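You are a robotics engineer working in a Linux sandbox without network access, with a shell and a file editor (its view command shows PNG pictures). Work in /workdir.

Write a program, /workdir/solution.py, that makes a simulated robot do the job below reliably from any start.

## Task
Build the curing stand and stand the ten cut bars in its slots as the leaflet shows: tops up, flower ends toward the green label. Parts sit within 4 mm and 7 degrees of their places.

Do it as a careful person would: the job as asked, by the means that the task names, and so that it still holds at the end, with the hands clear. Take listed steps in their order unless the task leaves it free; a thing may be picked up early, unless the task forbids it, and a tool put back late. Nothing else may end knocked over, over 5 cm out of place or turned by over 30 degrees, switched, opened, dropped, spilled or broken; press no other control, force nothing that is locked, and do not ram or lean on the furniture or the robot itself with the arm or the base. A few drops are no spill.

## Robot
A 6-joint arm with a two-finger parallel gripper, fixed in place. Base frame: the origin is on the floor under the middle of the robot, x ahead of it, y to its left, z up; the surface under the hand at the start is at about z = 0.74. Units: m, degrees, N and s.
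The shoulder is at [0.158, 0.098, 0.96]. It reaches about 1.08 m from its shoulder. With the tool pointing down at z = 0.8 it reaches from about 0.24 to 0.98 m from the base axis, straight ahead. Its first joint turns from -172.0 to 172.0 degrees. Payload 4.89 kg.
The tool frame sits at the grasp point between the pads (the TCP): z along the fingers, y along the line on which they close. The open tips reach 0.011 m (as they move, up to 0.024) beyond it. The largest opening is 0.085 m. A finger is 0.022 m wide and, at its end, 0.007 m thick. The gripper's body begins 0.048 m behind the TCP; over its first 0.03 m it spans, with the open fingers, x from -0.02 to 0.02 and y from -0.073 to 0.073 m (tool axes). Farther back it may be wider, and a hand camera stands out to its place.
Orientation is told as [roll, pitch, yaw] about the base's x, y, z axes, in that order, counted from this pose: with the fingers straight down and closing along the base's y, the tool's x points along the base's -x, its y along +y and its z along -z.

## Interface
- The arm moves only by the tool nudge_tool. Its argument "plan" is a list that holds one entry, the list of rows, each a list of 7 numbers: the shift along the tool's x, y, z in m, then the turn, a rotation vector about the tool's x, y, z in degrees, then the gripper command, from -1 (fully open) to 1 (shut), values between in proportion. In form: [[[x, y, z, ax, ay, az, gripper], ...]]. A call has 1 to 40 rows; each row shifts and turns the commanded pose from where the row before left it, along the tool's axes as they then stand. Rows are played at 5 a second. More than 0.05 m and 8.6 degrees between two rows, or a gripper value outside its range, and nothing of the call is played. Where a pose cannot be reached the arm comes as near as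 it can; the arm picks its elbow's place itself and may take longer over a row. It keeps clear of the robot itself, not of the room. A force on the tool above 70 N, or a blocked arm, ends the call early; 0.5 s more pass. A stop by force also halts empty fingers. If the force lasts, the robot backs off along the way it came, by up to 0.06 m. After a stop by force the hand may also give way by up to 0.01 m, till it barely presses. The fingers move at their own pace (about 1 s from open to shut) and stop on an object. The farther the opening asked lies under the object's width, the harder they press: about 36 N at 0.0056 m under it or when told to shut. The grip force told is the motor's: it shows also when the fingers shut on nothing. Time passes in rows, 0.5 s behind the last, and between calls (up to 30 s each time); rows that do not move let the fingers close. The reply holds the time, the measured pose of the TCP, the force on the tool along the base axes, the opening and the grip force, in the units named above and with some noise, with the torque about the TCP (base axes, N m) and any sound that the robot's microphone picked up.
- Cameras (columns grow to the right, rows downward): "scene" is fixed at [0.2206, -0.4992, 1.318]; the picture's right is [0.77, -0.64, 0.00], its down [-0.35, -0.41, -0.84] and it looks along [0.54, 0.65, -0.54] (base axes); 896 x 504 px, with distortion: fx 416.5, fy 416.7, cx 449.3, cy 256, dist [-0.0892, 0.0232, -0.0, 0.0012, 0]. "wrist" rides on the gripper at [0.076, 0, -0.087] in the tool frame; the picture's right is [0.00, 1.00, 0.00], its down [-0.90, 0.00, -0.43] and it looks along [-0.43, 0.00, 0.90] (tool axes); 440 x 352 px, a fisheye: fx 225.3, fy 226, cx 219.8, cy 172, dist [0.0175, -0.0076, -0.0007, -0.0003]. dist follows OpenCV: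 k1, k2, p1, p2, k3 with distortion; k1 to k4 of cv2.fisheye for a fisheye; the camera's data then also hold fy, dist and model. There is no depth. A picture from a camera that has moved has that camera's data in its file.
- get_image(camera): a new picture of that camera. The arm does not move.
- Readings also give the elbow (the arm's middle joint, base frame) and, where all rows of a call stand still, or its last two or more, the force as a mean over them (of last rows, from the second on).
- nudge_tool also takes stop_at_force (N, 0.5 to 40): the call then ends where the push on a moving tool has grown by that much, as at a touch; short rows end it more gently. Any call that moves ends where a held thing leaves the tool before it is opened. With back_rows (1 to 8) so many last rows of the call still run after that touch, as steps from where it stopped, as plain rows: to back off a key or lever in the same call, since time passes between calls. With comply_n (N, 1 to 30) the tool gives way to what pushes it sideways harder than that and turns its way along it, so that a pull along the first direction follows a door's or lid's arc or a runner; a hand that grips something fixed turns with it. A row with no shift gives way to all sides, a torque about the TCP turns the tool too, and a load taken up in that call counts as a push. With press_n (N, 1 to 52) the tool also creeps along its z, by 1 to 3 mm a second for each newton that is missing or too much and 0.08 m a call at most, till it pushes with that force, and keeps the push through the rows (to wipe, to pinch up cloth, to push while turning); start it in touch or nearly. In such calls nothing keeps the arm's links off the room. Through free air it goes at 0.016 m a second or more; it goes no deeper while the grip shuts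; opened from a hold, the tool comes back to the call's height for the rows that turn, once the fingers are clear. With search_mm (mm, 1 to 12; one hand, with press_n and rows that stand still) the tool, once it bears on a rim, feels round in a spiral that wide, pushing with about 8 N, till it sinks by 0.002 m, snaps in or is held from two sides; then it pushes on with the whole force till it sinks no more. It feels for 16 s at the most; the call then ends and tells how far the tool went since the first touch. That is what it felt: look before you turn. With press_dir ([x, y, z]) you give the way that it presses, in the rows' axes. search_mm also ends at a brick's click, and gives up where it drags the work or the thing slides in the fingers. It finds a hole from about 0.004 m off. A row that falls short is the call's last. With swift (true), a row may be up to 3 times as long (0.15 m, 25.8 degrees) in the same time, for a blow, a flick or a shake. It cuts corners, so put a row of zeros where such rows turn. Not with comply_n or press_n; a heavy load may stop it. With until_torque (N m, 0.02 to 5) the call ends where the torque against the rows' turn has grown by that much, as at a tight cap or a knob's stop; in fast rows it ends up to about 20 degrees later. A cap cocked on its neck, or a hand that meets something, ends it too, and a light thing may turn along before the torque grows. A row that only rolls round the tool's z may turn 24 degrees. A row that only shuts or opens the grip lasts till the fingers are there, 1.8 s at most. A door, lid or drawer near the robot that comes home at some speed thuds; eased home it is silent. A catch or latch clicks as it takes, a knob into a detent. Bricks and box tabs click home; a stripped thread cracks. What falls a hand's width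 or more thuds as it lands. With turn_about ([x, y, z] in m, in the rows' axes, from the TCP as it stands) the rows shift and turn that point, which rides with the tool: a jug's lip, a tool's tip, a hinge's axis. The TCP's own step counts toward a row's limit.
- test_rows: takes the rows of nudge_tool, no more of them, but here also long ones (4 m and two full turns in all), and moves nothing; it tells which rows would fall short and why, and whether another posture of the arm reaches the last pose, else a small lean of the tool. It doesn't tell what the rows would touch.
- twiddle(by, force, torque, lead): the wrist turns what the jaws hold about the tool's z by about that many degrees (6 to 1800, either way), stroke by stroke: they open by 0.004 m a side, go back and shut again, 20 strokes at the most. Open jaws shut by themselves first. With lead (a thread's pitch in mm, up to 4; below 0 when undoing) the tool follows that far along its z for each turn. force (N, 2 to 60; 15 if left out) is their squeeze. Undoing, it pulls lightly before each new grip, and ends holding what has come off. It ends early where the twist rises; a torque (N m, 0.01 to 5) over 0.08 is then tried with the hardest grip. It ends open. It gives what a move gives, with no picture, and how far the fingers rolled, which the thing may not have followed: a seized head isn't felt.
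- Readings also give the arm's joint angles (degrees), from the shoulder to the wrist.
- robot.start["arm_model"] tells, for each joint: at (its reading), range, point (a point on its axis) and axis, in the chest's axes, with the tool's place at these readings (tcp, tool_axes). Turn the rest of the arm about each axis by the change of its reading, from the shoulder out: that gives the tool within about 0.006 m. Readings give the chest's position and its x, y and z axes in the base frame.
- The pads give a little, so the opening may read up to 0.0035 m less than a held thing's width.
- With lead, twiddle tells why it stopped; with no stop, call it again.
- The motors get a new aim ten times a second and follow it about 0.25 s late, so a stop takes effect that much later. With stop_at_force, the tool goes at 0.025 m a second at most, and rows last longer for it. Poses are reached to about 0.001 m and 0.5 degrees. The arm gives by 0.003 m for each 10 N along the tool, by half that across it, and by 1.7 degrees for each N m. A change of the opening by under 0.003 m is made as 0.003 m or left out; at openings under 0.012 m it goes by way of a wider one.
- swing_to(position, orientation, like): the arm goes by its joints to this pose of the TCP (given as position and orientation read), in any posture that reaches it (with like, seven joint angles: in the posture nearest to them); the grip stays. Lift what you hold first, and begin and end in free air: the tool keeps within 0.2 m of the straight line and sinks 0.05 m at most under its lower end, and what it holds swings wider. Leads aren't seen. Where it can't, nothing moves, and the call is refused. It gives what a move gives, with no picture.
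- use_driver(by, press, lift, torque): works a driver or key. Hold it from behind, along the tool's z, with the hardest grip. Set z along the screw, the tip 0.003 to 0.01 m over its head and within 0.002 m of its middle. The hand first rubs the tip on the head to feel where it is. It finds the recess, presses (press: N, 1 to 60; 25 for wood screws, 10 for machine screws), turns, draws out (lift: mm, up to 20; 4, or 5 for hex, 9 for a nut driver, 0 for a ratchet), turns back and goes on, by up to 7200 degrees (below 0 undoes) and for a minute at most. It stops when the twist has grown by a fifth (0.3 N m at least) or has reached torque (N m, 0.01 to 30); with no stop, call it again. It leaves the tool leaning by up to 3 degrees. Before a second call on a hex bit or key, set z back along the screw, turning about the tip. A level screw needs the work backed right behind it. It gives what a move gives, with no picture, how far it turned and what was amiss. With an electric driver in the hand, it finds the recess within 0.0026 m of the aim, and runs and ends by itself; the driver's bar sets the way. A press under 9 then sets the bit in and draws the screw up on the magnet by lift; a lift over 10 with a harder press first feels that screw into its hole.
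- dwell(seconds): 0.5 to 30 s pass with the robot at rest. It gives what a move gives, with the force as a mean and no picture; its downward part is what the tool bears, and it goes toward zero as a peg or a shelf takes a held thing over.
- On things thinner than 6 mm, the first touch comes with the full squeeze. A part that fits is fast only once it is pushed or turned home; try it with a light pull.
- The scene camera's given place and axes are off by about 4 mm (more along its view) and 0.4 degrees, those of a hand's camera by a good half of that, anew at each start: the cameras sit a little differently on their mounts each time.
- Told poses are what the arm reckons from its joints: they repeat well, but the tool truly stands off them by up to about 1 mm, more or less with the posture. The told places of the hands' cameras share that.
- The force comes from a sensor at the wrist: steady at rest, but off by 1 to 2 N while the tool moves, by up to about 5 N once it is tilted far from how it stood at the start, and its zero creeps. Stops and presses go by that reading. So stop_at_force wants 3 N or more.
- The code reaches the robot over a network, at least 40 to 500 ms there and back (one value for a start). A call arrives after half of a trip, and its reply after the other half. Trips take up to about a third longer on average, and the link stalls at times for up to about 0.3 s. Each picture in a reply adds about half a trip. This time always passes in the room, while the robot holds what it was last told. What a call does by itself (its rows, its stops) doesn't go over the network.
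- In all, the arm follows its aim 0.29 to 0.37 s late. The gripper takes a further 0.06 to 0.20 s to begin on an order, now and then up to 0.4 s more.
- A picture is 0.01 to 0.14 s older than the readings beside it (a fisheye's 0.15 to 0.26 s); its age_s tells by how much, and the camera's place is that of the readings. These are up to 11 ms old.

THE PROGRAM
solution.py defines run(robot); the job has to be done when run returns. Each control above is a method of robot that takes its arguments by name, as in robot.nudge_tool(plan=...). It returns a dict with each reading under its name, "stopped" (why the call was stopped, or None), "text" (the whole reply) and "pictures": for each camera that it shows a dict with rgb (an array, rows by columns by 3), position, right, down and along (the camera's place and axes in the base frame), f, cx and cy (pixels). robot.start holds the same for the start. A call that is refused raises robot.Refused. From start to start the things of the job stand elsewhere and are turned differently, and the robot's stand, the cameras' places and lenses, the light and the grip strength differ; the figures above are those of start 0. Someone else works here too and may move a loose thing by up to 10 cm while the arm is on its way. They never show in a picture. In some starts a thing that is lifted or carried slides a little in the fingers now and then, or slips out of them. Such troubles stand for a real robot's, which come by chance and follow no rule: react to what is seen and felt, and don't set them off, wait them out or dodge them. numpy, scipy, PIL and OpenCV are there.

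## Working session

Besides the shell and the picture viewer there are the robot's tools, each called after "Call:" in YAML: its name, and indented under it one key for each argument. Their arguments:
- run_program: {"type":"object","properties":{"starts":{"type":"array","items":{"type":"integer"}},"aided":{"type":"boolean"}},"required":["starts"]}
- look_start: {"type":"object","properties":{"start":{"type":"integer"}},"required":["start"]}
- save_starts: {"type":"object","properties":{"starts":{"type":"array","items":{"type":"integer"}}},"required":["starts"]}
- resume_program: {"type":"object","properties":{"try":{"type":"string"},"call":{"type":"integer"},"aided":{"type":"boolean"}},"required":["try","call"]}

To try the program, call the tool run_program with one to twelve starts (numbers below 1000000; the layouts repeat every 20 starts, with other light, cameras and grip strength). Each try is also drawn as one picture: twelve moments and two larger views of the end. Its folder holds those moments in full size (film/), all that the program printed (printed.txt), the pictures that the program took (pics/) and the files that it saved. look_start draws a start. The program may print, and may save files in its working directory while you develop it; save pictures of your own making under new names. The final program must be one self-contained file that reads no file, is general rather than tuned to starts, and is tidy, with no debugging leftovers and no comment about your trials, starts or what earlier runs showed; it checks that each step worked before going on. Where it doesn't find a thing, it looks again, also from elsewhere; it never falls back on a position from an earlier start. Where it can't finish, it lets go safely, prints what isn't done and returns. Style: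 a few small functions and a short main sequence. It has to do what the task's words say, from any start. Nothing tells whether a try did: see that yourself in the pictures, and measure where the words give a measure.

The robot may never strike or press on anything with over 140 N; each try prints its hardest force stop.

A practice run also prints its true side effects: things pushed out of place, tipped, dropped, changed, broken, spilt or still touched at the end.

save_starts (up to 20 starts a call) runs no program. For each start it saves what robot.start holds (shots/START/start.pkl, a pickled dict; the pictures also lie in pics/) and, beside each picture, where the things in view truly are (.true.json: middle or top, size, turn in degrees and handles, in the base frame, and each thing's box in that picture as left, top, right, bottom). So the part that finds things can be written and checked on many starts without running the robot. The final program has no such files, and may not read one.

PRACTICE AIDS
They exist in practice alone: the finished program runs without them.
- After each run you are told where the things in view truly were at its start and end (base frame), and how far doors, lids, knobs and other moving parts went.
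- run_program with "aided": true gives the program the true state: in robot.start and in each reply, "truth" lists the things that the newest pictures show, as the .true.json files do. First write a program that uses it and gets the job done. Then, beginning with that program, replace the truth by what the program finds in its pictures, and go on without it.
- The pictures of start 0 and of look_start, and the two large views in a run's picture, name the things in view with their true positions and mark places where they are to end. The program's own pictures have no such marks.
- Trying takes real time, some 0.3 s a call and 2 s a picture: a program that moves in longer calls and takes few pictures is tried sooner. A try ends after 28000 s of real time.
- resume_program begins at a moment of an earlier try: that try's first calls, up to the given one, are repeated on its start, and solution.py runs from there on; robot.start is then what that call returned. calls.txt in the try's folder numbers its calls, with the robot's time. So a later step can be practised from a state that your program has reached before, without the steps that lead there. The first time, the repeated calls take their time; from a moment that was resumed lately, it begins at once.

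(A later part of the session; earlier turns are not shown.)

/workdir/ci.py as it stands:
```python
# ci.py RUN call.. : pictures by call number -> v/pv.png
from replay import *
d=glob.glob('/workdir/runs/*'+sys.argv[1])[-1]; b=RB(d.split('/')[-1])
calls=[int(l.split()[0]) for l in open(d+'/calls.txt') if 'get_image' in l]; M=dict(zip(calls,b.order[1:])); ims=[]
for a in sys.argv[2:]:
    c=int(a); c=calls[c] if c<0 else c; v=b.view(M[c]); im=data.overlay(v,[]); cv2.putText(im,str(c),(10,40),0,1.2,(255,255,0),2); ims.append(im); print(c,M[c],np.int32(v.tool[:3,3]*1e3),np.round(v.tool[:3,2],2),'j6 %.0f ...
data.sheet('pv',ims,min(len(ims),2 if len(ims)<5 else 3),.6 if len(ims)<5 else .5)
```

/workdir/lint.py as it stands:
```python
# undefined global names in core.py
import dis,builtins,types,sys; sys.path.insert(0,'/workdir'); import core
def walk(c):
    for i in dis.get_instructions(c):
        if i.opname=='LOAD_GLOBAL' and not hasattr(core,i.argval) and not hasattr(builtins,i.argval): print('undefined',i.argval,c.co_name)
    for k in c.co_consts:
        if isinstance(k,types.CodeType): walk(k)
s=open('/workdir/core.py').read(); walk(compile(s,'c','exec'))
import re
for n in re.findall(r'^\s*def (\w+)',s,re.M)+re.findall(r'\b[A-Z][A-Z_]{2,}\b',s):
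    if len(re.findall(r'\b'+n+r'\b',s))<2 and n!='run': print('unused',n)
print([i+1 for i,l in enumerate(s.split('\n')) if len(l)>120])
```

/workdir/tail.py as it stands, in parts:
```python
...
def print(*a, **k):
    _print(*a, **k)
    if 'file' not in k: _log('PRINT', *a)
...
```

```bash
cd /workdir && cat src/e_main.py
```

```text
# ---------------------------------------------------------------- the workplace

GRID = mesh(np.linspace(0.25, 1.35, 111), np.linspace(-0.95, 0.95, 191), TABLE).reshape(111, 191, 3)
LOOKOUTS = ((0.6, -0.3, 0), (0.72, -0.36, 80), (0.72, -0.04, 80), (0.58, 0, 0), (0.6, 0.32, 0), (0.72, 0.35, -80))


def is_at(thing, goal):
    offset = inverse(goal) @ thing.pose
    if thing.kind is POST:
        return np.linalg.norm(offset[:3, 3]) < 0.006 and abs(offset[2, 2]) > 0.993
    if thing.kind is DECK:
        return np.linalg.norm(offset[:3, 3]) < 0.005 and min(abs(offset[0, 0]), offset[2, 2]) > 0.999
    return np.linalg.norm(offset[:3, 3]) < 0.005 and offset[0, 0] > 0.993 and offset[2, 2] > 0.98


def near(thing, spot, reach=0.19):
    return thing.pose is not None and np.linalg.norm(thing.pose[:2, 3] - spot[:2]) < reach


def shift(things, plate, pose):
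    """Move things along with a plate that is now seen at this pose."""
    change = pose @ inverse(plate.pose)
    for thing in things:
        thing.pose = change @ thing.pose


def label_contrast(pose, views):
    """How much greener the middle of the base's -x side is than its ends, weighted by how well it is seen."""
    side, contrast = mesh(-0.056, np.linspace(-0.135, 0.135, 55), 0.009), 0
    for view in views:
        pixels, worth, distance = view.locate(np.float32(carry(inverse(view.camera) @ pose, side)))
        weights = worth * max(-0.056 - (inverse(pose) @ view.camera)[0, 3], 0) / distance ** 3 + 1e-9
        redness = cv2.remap(colour_features(view.rgb), pixels[None], None, cv2.INTER_LINEAR)[0, :, 0]
        contrast += weights * (redness - np.average(redness, weights=weights)) @ (np.abs(side[:, 1]) > 0.08)
    return contrast


def read_table(views):
    """Where on the grid the mat shows, the table's corners, and walls that keep the arm off the room beside it."""
    mat = sum(view.vote(GRID, MAT) for view in views) > 0.5
    top = GRID[np.outer(mat.sum(1) > 20, mat.sum(0) > 20)]
    if not len(top):
        raise Trouble("the table is not in sight")
    (front, right), (_, left) = corners = top[[0, -1], :2]
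    walls = [Thing(WALL, frame((x, y, TABLE))) for x, y in ((front - 0.4, left + 0.3), (front + 0.34, right - 0.34))]
    return mat, corners, walls


def table_spots(mat, things):
    """Points within easy reach that are well away from the table's edges and from all that is unknown."""
    covered = clearance(GRID[:, :, None] + 0.01 * Z, 0, things) < 0.009
    spots = GRID[::2, ::2][cv2.erode(cv2.medianBlur(np.uint8(covered | mat), 3), np.ones((11, 11)))[::2, ::2] > 0]
    return spots[np.hypot(spots[:, 0], spots[:, 1]) < 0.82]


class Bench:
    """The arm, and what is known of the things on the table."""

    def __init__(self, robot):
        self.robot, self.arm, self.lens = robot, Arm(robot), Lens(robot.start["pictures"]["wrist"])
        self.things = [Thing(kind) for kind in [BASE, DECK, LEAFLET] + [BOARD] * 2 + [POST] * 4 + [BAR] * 10]
        self.base, self.deck, self.leaflet = self.things[:3]
        self.table, self.spots, self.walls, self.roofed = None, None, [], []

    def known(self, *but):
        return [thing for thing in self.things + self.walls if thing.pose is not None and thing not in but]

    def missing(self, kind=None):
        return [thing for thing in self.things if thing.pose is None and kind in (thing.kind, None)]

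    def around(self, spot, reach=0.17):
        return np.clip([spot[:2] - reach, spot[:2] + reach], *self.table)

    def steps(self):
        """The leaflet's steps in their order: what goes where."""
        level = top = raised(self.base.pose, DECK_HEIGHT)
        if self.deck.pose is not None and is_at(self.deck, level):
            top = min(self.deck.pose @ turn("z", [0, 180]), key=lambda pose: apart(pose, level)[1])
        return [("lower bars", BAR, self.base.pose @ frame(SLOTS + (BASE_PLATE + 0.038) * Z)),
                ("posts", POST, self.base.pose @ frame(HOLES + (BASE_PLATE + POST_SHAFT / 2) * Z)),
                ("upper deck", DECK, level[None]),
                ("upper bars", BAR, top @ frame(SLOTS + (DECK_PLATE + 0.038) * Z))]

    def sitting(self, kind, goal):
        return [thing for thing in self.known() if thing.kind is kind and is_at(thing, goal)]

    def seated(self):
        steps = self.steps() if self.base.pose is not None else []
        return [thing for _, kind, goals in steps for goal in goals for thing in self.sitting(kind, goal)]

    def open_steps(self):
        for plate in (self.base, self.deck):
            if plate.pose is None:
                raise Trouble(f"the {plate.kind.name} is not in sight")
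        steps = [(name, kind, [goal for goal in goals if not self.sitting(kind, goal)])
                 for name, kind, goals in self.steps()]
        return [step for step in steps if step[2]]

    def travel(self, goal, held=None, grasp=None):
        load = cargo(held.kind, grasp, self.arm.aim) if held else ()
        way = route(self.arm.aim, goal, round(self.arm.width, 3) if held else self.arm.opening, self.known(held), load)
        if way is None:
            raise Trouble("there is no clear way")
        wary = self.arm.blocked or held and self.missing()
        if self.arm.move(*way, step=0.025 if held else 0.04, touch=15 if wary else None):
            self.arm.aim = self.arm.pose
            raise Trouble("the hand met something on its way")

    def look(self):
        picture = self.robot.get_image(camera="wrist")["pictures"]["wrist"]
        return View(self.lens, picture, self.arm.pose, min(self.arm.width, WIDEST))

    def look_from(self, stations):
        """One view from each station, taken at the first of its poses that the hand can get to."""
        if apart(stations[-1][0], self.arm.pose) < apart(stations[0][0], self.arm.pose):
            stations = stations[::-1]
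        views = []
        for poses in stations:
            for pose in poses[room(poses, WIDEST, self.known(), spare=0.008) > 0.015][:1]:
                if route(self.arm.aim, pose, self.arm.opening, self.known()):
                    self.travel(pose)
                    self.arm.grip(WIDEST)
                    views.append(self.look())
        if len(views) < 2:
            raise Trouble("the hand can't get to where it would see")
        return views

    def overview(self, swing=0):
        """Views of the whole table from high above."""
        above = frame(mesh([0, -0.04, -0.08, -0.12], 0, TABLE + 0.34))
        return self.look_from([above @ frame((x, y, 0)) @ turn("z", yaw + swing) @ DOWN for x, y, yaw in LOOKOUTS])

    def orbit(self, spot, swing=0):
        """Close views of a spot from four sides."""
        level = self.deck.pose[2, 3] if near(self.deck, spot, 0.24) else TABLE + 0.1 * (self.deck.pose is None)
        facing = frame((*spot[:2], level + 0.03)) @ turn("z", np.degrees(np.arctan2(spot[1], spot[0])) - 12 + swing)
        poses = np.array([frame((0.04 - height * np.tan(np.radians(lean + 20)), 0, height)) @ turn("y", -lean) @ DOWN
                          for lean in (12, 0, -12, -24) for height in (0.17, 0.22, 0.28)])
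        centres = facing @ frame(np.outer([0, -0.04, -0.08, -0.14, -0.21, -0.28], X))[:, None]
        return self.look_from([(centres @ turn("z", yaw) @ poses).reshape(-1, 4, 4) for yaw in (-100, -10, 70, 150)])

    def focus(self, views, thing):
        focus(views, thing.kind, self.known(thing))

    def refit(self, thing, views):
        """Fit a thing to the views, and forget its place unless they show it there."""
        others = self.known(thing)
        if thing.kind.edges is not None:
            tilted, match = Thing(thing.kind, thing.pose), align([thing], views)
            if thing.pose[2, 3] > TABLE + 0.001 and (better := align([tilted], views, FREE)) > match + 0.1:
                thing.pose, match = tilted.pose, better
            there = match > 0.4 or thing is self.deck and self.find_deck(views, thing.pose[:3, 3])
        else:
            solids = [] if thing.kind is BOARD else others
            pose = fit(thing.kind, thing.pose, views, thing.kind.freedom, 0.001, others=solids)
            if thing.kind is POST:
                axis = carry(pose, np.outer(np.linspace(-0.5, 0.5, 21), POST_SHAFT * Z))
                underside = axis - 0.008 * np.hypot(*pose[:2, 2]) * Z
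                pose = raised(pose, -min(clearance(underside, 0, others), 0.004))
            agreement, _, witnesses = judge(thing.kind, pose, views)
            if thing in self.seated() and agreement < judge(thing.kind, thing.pose, views)[0] + 0.025:
                pose, witnesses = thing.pose, 2
            thing.pose = pose
            there = agreement > 0.15 and witnesses >= 2 and clearance(carry(pose, thing.kind.shell), 0, others) < 0.012
        if not there:
            thing.pose = None
        return there

    def find(self, thing, views, area, freedom):
        self.focus(views, thing)
        pose = search(thing.kind, views, self.known(thing), area, freedom)
        found = pose is not None and np.array_equal(pose[:2, 3], np.clip(pose[:2, 3], *self.table))
        thing.pose = pose if found else None
        return found

    def find_missing(self, views, spot, *searches):
        for kind, freedom in searches:
            for thing in self.missing(kind):
                if not (self.find(thing, views, self.around(spot), freedom) and self.refit(thing, views)):
                    break

    def find_deck(self, views, spot):
        """Look for the deck lying level, and else for it leaning or askew."""
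        if not (self.find(self.deck, views, self.around(spot), LEVEL) and align([self.deck], views) > 0.65):
            self.deck.pose = search_deck(views, self.around(spot))
        return self.deck.pose is not None

    def check(self, views, spot):
        """Check on what should be near a spot, and find what is missing."""
        for thing in self.known(*self.roofed)[::-1]:
            if near(thing, spot) and thing.kind not in (LEAFLET, WALL):
                self.focus(views, thing)
                if judge(thing.kind, thing.pose, views)[1] > 0.8:
                    self.refit(thing, views)
        self.find_missing(views, spot, (BASE, LEVEL), (BOARD, LEVEL), (BAR, FREE), (POST, FREE))

    def follow_stand(self, views):
        """Move the stand, with all that sits in it, to where its top plate matches best."""
        def trial(pose):
            shift(stand, self.base, pose)
            self.focus(views, plate)
            seen = Thing(plate.kind, plate.pose)
            return align([seen], views), seen.pose

        stand, was = [self.base] + self.seated(), self.base.pose
        plate, others = self.deck if self.deck in stand else self.base, self.known(*stand)
        top = [thing for thing in stand if thing.pose[2, 3] >= plate.pose[2, 3]]
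        skin = np.concatenate([moved_skin([inverse(was) @ thing.pose], thing.kind.skin) for thing in top])
        whole = Kind("stand", BASE.boxes, skin[skin[:, 5] > 1e-6], WOOD)
        trials = [(0.55, plate.pose), trial(was)]
        for reach in (0.24, 0.18):
            if trials[-1][0] < 0.8:
                focus(views, whole, others)
                if (pose := search(whole, views, others, self.around(was[:3, 3], reach), LEVEL)) is not None:
                    trials.append(trial(pose))
        shift(stand, plate, max(trials, key=lambda found: found[0])[1])

    def check_row(self, views, seats):
        """Read a row of slots anew if it is in disorder, and keep the reading that the views support best."""
        bars = [t for t in self.known() if t.kind is BAR and apart(t.pose, seats)[0].min() < 0.04]
        if self.missing(BAR) or set(bars) - set(self.seated()):
            others, free = self.known(*bars), bars + self.missing(BAR)
            rows = [bars, fit_row(seats, views, others), fit_row(seats[::-1], views, others)]
            rows = [row for row in rows if len(bars) <= len(row) <= len(free)]
            for bar, seen in zip(free, max(rows, key=lambda row: support(row, views, others))):
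                bar.pose = seen.pose

    def survey(self, spot, swing=0, afresh=False):
        """Look round a spot and bring what is known of it up to date; afresh, the loose parts are found anew."""
        views = self.orbit(spot, swing)
        for thing in self.known(*self.seated()):
            if afresh and thing.kind in (BAR, POST) and near(thing, spot, 0.14):
                thing.pose = None
        if self.deck.pose is None and not self.find_deck(views, spot):
            return
        covered = self.base.pose is not None and apart(self.deck.pose, raised(self.base.pose, 0.14))[0] < 0.09
        if near(self.base, spot) and (self.deck in self.seated() or not covered):
            self.follow_stand(views)
        self.roofed = [t for t in self.seated() + [self.base] if covered and t.pose[2, 3] < TABLE + 0.1]
        self.check(views, spot)
        if near(self.base, spot):
            self.check_row(views, self.steps()[-1 if self.roofed else 0][2])
        self.check(views, spot)

    def take_stock(self, places, swing=0, afresh=False):
        """Survey the places, then wherever the overview hints at a missing thing."""
        for pose in places:
            if pose is not None:
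                self.survey(pose[:3, 3], swing, afresh)
        views, fruitless = self.missing() and self.overview(swing), 0
        while self.missing() and fruitless < 3:
            wanted = self.missing()
            hint = Thing(wanted[fruitless % len(wanted)].kind)
            if self.find(hint, views, self.table, hint.kind.freedom):
                with contextlib.suppress(Trouble):
                    self.survey(hint.pose[:3, 3], swing - 25 * fruitless)
            fruitless += len(self.missing()) >= len(wanted)

    def calibrate(self, views):
        """Tell the base from the deck by its height, and its front by the label; fit the camera's mount to both."""
        for poses in itertools.permutations([self.base.pose, self.deck.pose]):
            self.lens.mount, self.base.pose, self.deck.pose = np.eye(4), *poses
            focus(views, BASE, [])
            if align([self.base, self.deck], views, calibrate=True) > 0.75:
                self.focus(views, self.base)
                self.base.pose = max(self.base.pose @ turn("z", [0, 180]), key=lambda pose: label_contrast(pose, views))
                return
        raise Trouble("the plates do not match their models")

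    def first_look(self, swing=0):
        """Find the table's edges and the large things on it, calibrate, and find the rest."""
        views = self.overview(swing)
        self.lens.mount, self.lens.tint = np.eye(4), mat_tint([view.rgb for view in views])
        focus(views, None, [])
        mat, self.table, self.walls = read_table(views)
        for thing in self.things:
            thing.pose = None
        for thing in self.things[:5]:
            area = self.around(self.base.pose[:3, 3] + 0.3 * X, 0.35) if thing.kind is LEAFLET else self.table
            if not self.find(thing, views, area, LEVEL) or judge(thing.kind, thing.pose, views)[0] < 0.3:
                raise Trouble(f"the {thing.kind.name} is not in sight")
        views += self.orbit((self.base.pose + self.deck.pose)[:3, 3] / 2, swing)
        self.calibrate(views)
        self.focus(views, self.leaflet)
        self.leaflet.pose = fit(LEAFLET, self.leaflet.pose, views, LEVEL, step=0.007)
        if judge(LEAFLET, self.leaflet.pose, views)[0] < 0.3:
            raise Trouble("the leaflet does not match its model")
        self.spots = table_spots(mat, self.things[:5])
        self.take_stock(sorted((board.pose for board in self.things[3:5]), key=lambda pose: -pose[1, 3]))


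# ---------------------------------------------------------------- choosing the next move

WAITING = {BAR: [np.eye(4), turn("y", [90, -90]), turn("x", [90, -90])], POST: [turn("y", 90)], DECK: [np.eye(4)]}


def rest_places(bench, thing, rests):
    """Roomy places nearby where a part can wait, lying in one of these ways with its top toward the robot."""
    on_board = mesh(np.linspace(-0.07, 0.02, 5), np.linspace(-0.09, 0.09, 9), BOARD_PLATE)
    others, radius = bench.known(thing), 0.07 + 0.01 * thing.waits
    spots = np.concatenate([bench.spots] + [carry(board.pose, on_board) for board in others if board.kind is BOARD])
    crowding = (np.minimum(clearance(spots[:, None] + radius * Z, radius, others), 0)
                + 5 * np.minimum(clearance(spots[:, None] + mesh(*[(-0.04, 0, 0.04)] * 2, 0.005), 0.005, others), 0))
    order = np.argsort(np.linalg.norm(spots - thing.pose[:3, 3], axis=1) - 12 * crowding)
    poses = (turn("z", range(0, 360, 15))[:, None] @ rests).reshape(-1, 4, 4)
    poses[:, 2, 3] = -carry(poses, thing.kind.shell)[..., 2].min(1)
    for spot in spots[order[[0, 3, 10, 25, 50, 89]]]:
        yield frame(spot) @ poses[poses[:, :3, 2] @ unit(spot * (1, 1, 0)) < 0.01]


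def gap(thing, other):
    return box_distance(carry(inverse(other.pose) @ thing.pose, thing.kind.shell), other.kind.boxes).min()


def astray(bench, thing):
    """Whether a loose part got away or lies over a plate."""
    plates = inverse([plate.pose for plate in bench.known() if plate.kind in (BASE, DECK)])
    footprints = np.abs(carry(plates @ thing.pose, thing.kind.shell))
    return thing.fallen or bool(bench.roofed if thing.kind is DECK else (footprints < (0.055, 0.14, 1)).all(-1).any())


def candidates(bench, kind):
    """The parts worth moving: one that has gone astray or else the next one due, then those around it."""
    def order(thing):
        x, y, _ = (inverse(bench.base.pose) @ thing.pose)[:3, 3]
        return (0, abs(thing.pose[2, 2])) if astray(bench, thing) else (1, np.hypot(x, y) + 0.4 * (y > 0.2))

    seated = bench.seated()
    movable = [t for t in bench.known(*bench.roofed) if t.kind in (BAR, POST) or t.kind is DECK and t not in seated]
    loose = sorted((t for t in movable if t not in seated and (t.kind is kind or astray(bench, t))), key=order)
    blockers = [t for t in movable if loose and t not in loose and t.waits < 2 and gap(loose[0], t) < 0.06]
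    return loose[:1] + sorted(loose[1:] + blockers, key=lambda thing: gap(loose[0], thing))


def destinations(bench, thing, goals):
    """Sets of places to try for a part, each with its plate: the goals first, then places to wait."""
    def order(goal):
        return abs(goal[1, 3] - thing.pose[1, 3]) - goal[0, 3]

    for goal in sorted(goals, key=order, reverse=thing.kind is BAR):
        yield goal[None], bench.deck if goal[2, 3] > TABLE + 0.13 else bench.base
    for rests in WAITING[thing.kind] if thing.waits < 6 else ():
        for places in rest_places(bench, thing, rests):
            yield places, None


def plan_transfer(bench, thing, goals, variety):
    """The first plan for a part that has clear routes, and the plate on which it ends; or None."""
    others = bench.known(thing)
    for ends, plate in destinations(bench, thing, goals):
        strays = bench.known(thing, plate, bench.base, *bench.seated()) if plate else others
        ends = ends[clearance(carry(raised(ends, 0.006), thing.kind.shell), 0.004, strays) > 0]
        for plan in plans(thing, ends, others, variety) if len(ends) else ():
            start, end = plan.start @ plan.grasp, raised(plan.goal @ plan.grasp, POISE)
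            load, opening = cargo(thing.kind, plan.grasp, start), min(bench.arm.opening, plan.grip.opening)
            if (route(start, end, plan.grip.width, others, load)
                    and route(bench.arm.aim, backed(start, HOVER), opening, bench.known())):
                return plan, plate
    return None


def plan_shove(bench, post):
    """Tool poses that push a lying post by one end toward the open, with the back of a finger; or None."""
    others, leans, strokes = bench.known(post), turn("zxy", [0, 180], [0, 20, -20], [0, 15, -15]), []
    for end, side, slant in itertools.product((1, -1), (1, -1), (0.6, 0.3, 0.15, 0)):
        tip, ahead = carry(post.pose, 0.064 * end * Z)[0], unit(-end * post.pose[:3, 2] * (1, 1, 0))
        aside = side * np.cross(Z, ahead)
        points = tip + 0.007 * aside - 0.002 * Z + [-0.021 * ahead, -0.006 * ahead, 0.05 * (ahead + slant * aside)]
        hands = frame(axes=np.c_[np.cross(ahead, Z), ahead, Z]) @ leans @ DOWN
        gain = 2 * slant + 150 * clearance((tip + 0.17 * ahead + 0.025 * Z)[None], 0.03, others)
        strokes += [(frame(points) @ hand @ frame(-tip_reach(NEARLY_SHUT) * Z), gain) for hand in hands]
    ways, gains = map(np.array, zip(*strokes))
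    costs = strain(ways, NEARLY_SHUT, NEARLY_SHUT, others, (HOVER / 2, HOVER)).max(1) - gains
    return ways[costs.argmin()] if np.isfinite(costs.min()) else None


# ---------------------------------------------------------------- handling

NUDGES = sorted(0.0025 * mesh(range(-3, 4), range(-2, 3), 0), key=lambda step: np.hypot(step[0], 1.6 * step[1]))[:19]


def pick(bench, thing, plan):
    """Check that a part is still there, take it, and give the tool's pose in the part's frame."""
    arm, name = bench.arm, thing.kind.name
    arm.grip(min(arm.opening, plan.grip.opening))
    bench.travel(backed(plan.start @ plan.grasp, HOVER))
    arm.grip(plan.grip.opening)
    views, seen = [bench.look()], Thing(thing.kind, plan.start)
    bench.focus(views, thing)
    if thing.kind is DECK:
        there = align([seen], views) > 0.4
    else:
        seen.pose = fit(thing.kind, plan.start, views, FREE, 0.01)
        there = judge(thing.kind, seen.pose, views)[0] > 0.1
    if not there or apart(seen.pose, plan.start)[0] > 0.004:
        raise Trouble(f"the {name} is not where it was")
    pose = (seen.pose if thing.kind is DECK else plan.start) @ plan.grasp
    if arm.move(pose, step=0.005, touch=6) and arm.pose[2, 3] > pose[2, 3] + 0.003:
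        raise Trouble(f"the fingers met something on the way to the {name}")
    reached = (plan.grasp @ inverse(pose) @ arm.pose)[:3, 3]
    arm.grip(0)
    if not -0.005 < arm.width - plan.grip.width < 0.003:
        raise Trouble(f"the fingers did not close on the {name}")
    return frame(reached * (1 - np.abs(plan.grasp[:3, 1])), plan.grasp[:3, :3])


def aim_again(bench, thing, goal, grasp, before, plate):
    """Look whether the part has slid in the fingers or the plate has moved; give the goal and grasp as they now are."""
    view, closing = bench.look(), np.abs(grasp[:3, 1])
    hand = inverse(view.camera) @ bench.arm.pose
    thing.pose = view.camera @ track(thing.kind, hand @ inverse(grasp), before, view, np.r_[1 - closing, closing])
    if thing.kind is POST:
        bench.focus([view], thing)
        thing.pose = bench.arm.pose @ inverse(grasp)
        slid, turned = (fit(POST, thing.pose, [view], np.array([0, 0, 1, 0, free, 0]), 0.002) for free in (0, 1))
        thing.pose = turned if apart(turned, thing.pose)[1] > 8 else slid
    if plate and thing.kind is not DECK:
        bench.focus([view], plate)
        seen, place_on_plate = Thing(plate.kind, plate.pose), inverse(plate.pose) @ goal
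        match = align([seen], [view])
        if match < 0.28:
            raise Trouble(f"the {plate.kind.name} is not where it was")
        if match > 0.8:
            shift(bench.seated() + [bench.base], plate, seen.pose)
            goal = plate.pose @ place_on_plate
    return goal, inverse(thing.pose) @ bench.arm.pose


def lower(arm, thing, goal, grasp, nudges):
    """Lower the held part, with each nudge in turn, till it rests at its full depth. Tenons get a second push."""
    slack = 0.006 if thing.kind is not DECK else 0.004 if len(nudges) > 1 else 0.012
    for nudge in nudges:
        seat = goal @ frame(nudge) @ grasp
        arm.move(raised(seat, 0.021), step=0.01)
        for _ in range(1 if thing.kind is BAR else 2):
            arm.move(raised(seat, -0.008), step=0.0025, touch=5)
            if arm.pose[2, 3] < seat[2, 3] + slack:
                thing.pose = goal
                return
    raise Trouble(f"the {thing.kind.name} does not go down")


def place(bench, thing, plan, grasp, plate):
    """Carry the held part to its goal and seat it; put it back if that fails."""
    before = bench.look()
    try:
        bench.travel(raised(plan.goal @ grasp, POISE), thing, grasp)
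        goal, held = aim_again(bench, thing, plan.goal, grasp, before, plate)
        lower(bench.arm, thing, goal, held, NUDGES if plate else NUDGES[:1])
    except Trouble:
        if bench.arm.holding():
            bench.travel(raised(plan.start @ grasp, POISE), thing, grasp)
            stood_in_hole = thing.kind is POST and plan.start[2, 2] > 0.99
            start, held = aim_again(bench, thing, plan.start, grasp, before, None)
            lower(bench.arm, thing, start, held, NUDGES[:9 if stood_in_hole else 1])
        raise


def let_go(arm, opening):
    arm.grip(opening)
    ways = frame(np.outer([0.055, 0.04, 0.02, 0], Z)) @ arm.aim
    arm.move(ways[np.argmax(posture(ways, 0.004)[0])], step=0.015)


def transfer(bench, thing, plan, plate):
    """Pick and place a part. If that fails, leave it resting on something and forget where it is."""
    arm = bench.arm
    try:
        place(bench, thing, plan, pick(bench, thing, plan), plate)
    except Trouble:
        thing.pose, thing.fallen = None, True
        if arm.holding():
            with contextlib.suppress(Trouble):
                arm.move(raised(arm.aim, TABLE - arm.aim[2, 3]), step=0.003, touch=4)
        let_go(arm, max(plan.grip.opening, round(min(arm.width + 0.004, WIDEST), 3)))
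        raise
    thing.waits, thing.fallen = thing.waits + (not plate), False
    let_go(arm, release_opening(plan.grip))


def shove(bench, post, way):
    post.waits += 1
    bench.arm.grip(NEARLY_SHUT)
    bench.travel(raised(way[0], HOVER))
    bench.arm.move(*way, step=0.002, touch=5)
    post.pose = None
    let_go(bench.arm, NEARLY_SHUT)
    bench.take_stock(way[-1:])


def advance(bench, setbacks):
    """Make the next move toward the first open step. Inspect the stand after each step and each stray part."""
    _, kind, goals = bench.open_steps()[0]
    for thing in candidates(bench, kind):
        due = thing.kind is kind and thing not in bench.seated() and not (kind is DECK and bench.roofed)
        if found := plan_transfer(bench, thing, goals if due else [], 0.3 * setbacks):
            rescued = astray(bench, thing)
            transfer(bench, thing, *found)
            if rescued or len(goals) == 1 and thing in bench.seated():
                bench.take_stock([bench.base.pose])
            return
        lying = thing.kind is POST and abs(thing.pose[2, 2]) < 0.5
        if lying and thing.waits < 4 and (way := plan_shove(bench, thing)) is not None:
            shove(bench, thing, way)
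            return
    raise Trouble(f"no {kind.name} can be taken")


def run(robot):
    bench, setbacks, undone = Bench(robot), 0, ["everything"]
    for _ in range(60):
        try:
            if bench.spots is None:
                bench.first_look(-10 * setbacks)
            elif setbacks:
                bench.take_stock([bench.arm.pose, bench.base.pose], 10 - 10 * setbacks, afresh=setbacks in (3, 5))
            undone = [f"{name} ({len(goals)} missing)" for name, _, goals in bench.open_steps()]
            if not undone:
                break
            advance(bench, setbacks)
            setbacks, bench.arm.blocked = 0, False
        except Trouble as trouble:
            print(f"Looking again: {trouble}")
            setbacks += 1
            if setbacks == 6:
                break
    print("Not done: " + ", ".join(undone) if undone else "The stand is built and holds all ten bars.")
```

```bash
cd /workdir && ./py ci.py 048_start1078 87 90 92 95 && sed -n 88,103p runs/048_start1078/calls.txt; python3 - <<'E'
import glob,re
for d in sorted(glob.glob('/workdir/runs/048_start*')):
    s=''.join('i' if 'get_image' in l else '.' for l in open(d+'/calls.txt'))
    print(d[-4:], 'picks', len(re.findall(r'(?<!i\.)\.\.i\.\.i|i\.\.i\.\.i',s)), open(d+'/printed.txt').read().strip().split('\n')[:-1])
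E
```

```text
87 108 [ 610 -480  856] [ 0.75 -0.12 -0.65] j6 -42
90 111 [ 610 -480  795] [ 0.75 -0.12 -0.65] j6 -42
92 114 [ 760 -177  863] [-0.64  0.   -0.77] j6 -16
95 118 [ 610 -480  836] [ 0.75 -0.11 -0.65] j6 -43
88 219.6 s nudge_tool
89 221.2 s nudge_tool
90 221.4 s get_image
91 226.7 s nudge_tool
92 226.9 s get_image
93 229.3 s nudge_tool
94 249.3 s nudge_tool
95 249.5 s get_image
96 252.5 s nudge_tool
97 255.5 s nudge_tool
98 256.8 s nudge_tool
99 258.3 s nudge_tool
100 260.3 s nudge_tool
101 264.6 s nudge_tool
102 266.2 s nudge_tool
103 266.5 s get_image
1074 picks 15 []
1075 picks 17 ['Looking again: the bar does not go down', 'Looking again: the hand is empty']
1076 picks 15 []
1077 picks 16 ['Looking again: the bar does not go down']
1078 picks 17 ['Looking again: the arm fell short of its goal', 'Looking again: the bar does not go down']
1079 picks 15 ['Looking again: stopped in row 20: the held thing left the tool; the commanded pose is now the measured one']
1080 picks 19 []
1081 picks 16 ['Looking again: the bar does not go down']
1082 picks 15 []
1083 picks 16 ['Looking again: stopped in row 15: the held thing left the tool; the commanded pose is now the measured one']
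```

View /workdir/v/pv.png

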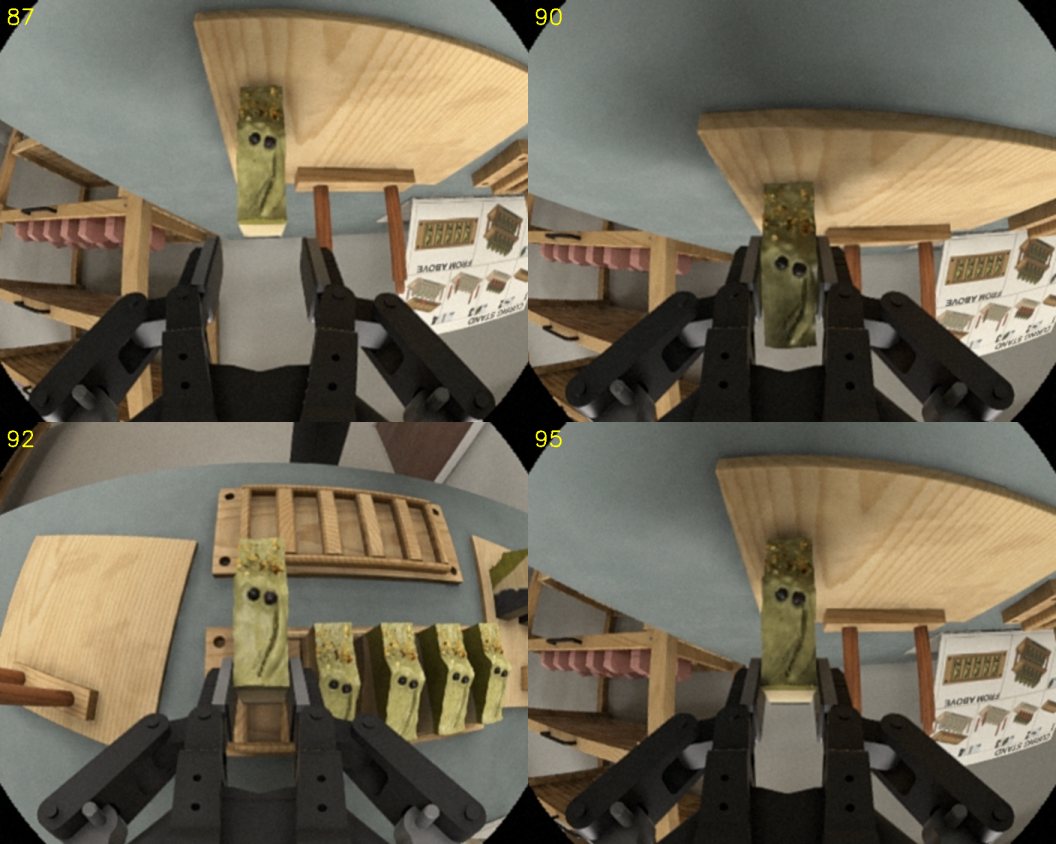

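```bash
cd /workdir && ./py ci.py 048_start1080 192 204 216 228 240 252 264 276 288
```

```text
192 225 [843 -26 954] [-0.34  0.07 -0.94] j6 -0
204 238 [711 190 855] [-0.57 -0.   -0.82] j6 4
216 251 [ 799 -109  980] [-0. -0. -1.] j6 -7
228 264 [710 236 856] [-0.56 -0.15 -0.82] j6 -4
240 277 [807 -64 981] [ 0.  0. -1.] j6 -4
252 290 [706 282 856] [-0.55 -0.15 -0.82] j6 -2
264 303 [824  23 979] [-0. -0. -1.] j6 3
276 316 [704 368 854] [-0.69  0.18 -0.71] j6 20
288 328 [834  67 978] [-0.  0. -1.] j6 6
```

View /workdir/v/pv.png

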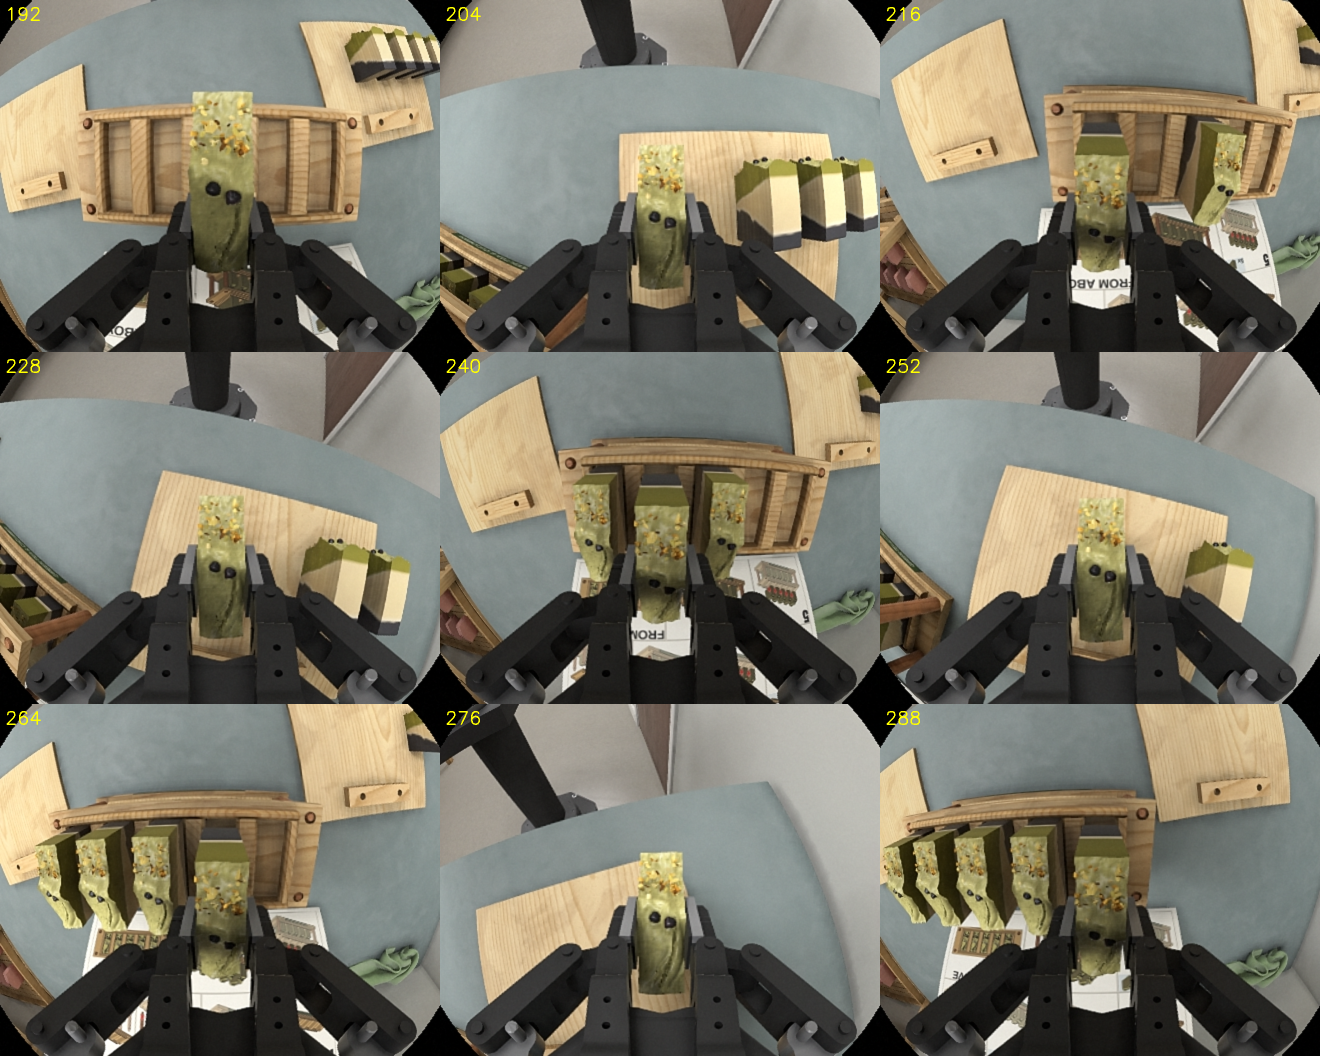

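```bash
cd /workdir && ./py ci.py 048_start1075 244 247 256 276; cmp solution.py runs/048_start1083/solution.py && cmp solution.py runs/046_start1064/solution.py && echo "same file as tried"; grep -n "open(\|imwrite\|truth\|pickle\|\.save\|TODO\|print(" solution.py; ./py lint.py
```

```text
244 282 [584 -43 830] [ 0.01  0.   -1.  ] j6 -10
247 285 [584 -43 769] [ 0.01  0.   -1.  ] j6 -10
256 295 [ 545  -96 1040] [ 0.13  0.17 -0.98] j6 -87
276 317 [749 -33 928] [ 0. -0. -1.] j6 -9
same file as tried
1366:            print(f"Looking again: {trouble}")
1370:    print("Not done: " + ", ".join(undone) if undone else "The stand is built and holds all ten bars.")
unused TCP
unused INTER_CUBIC
[]
```

View /workdir/v/pv.png

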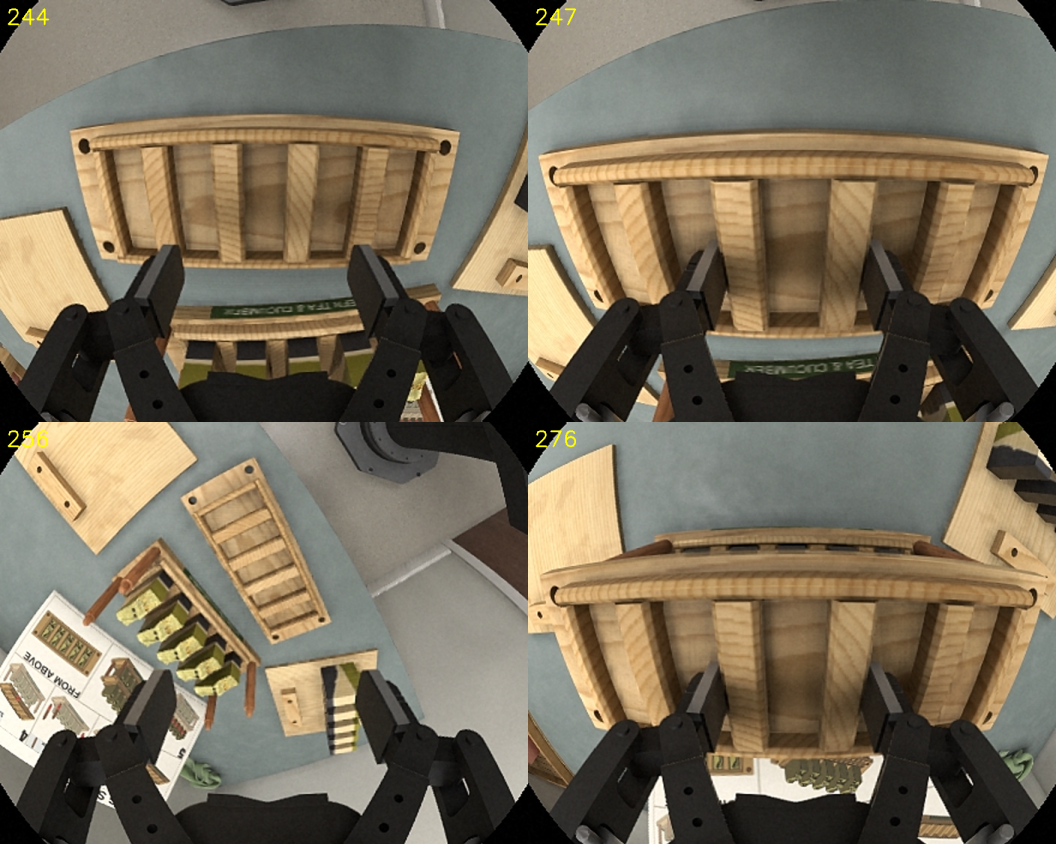

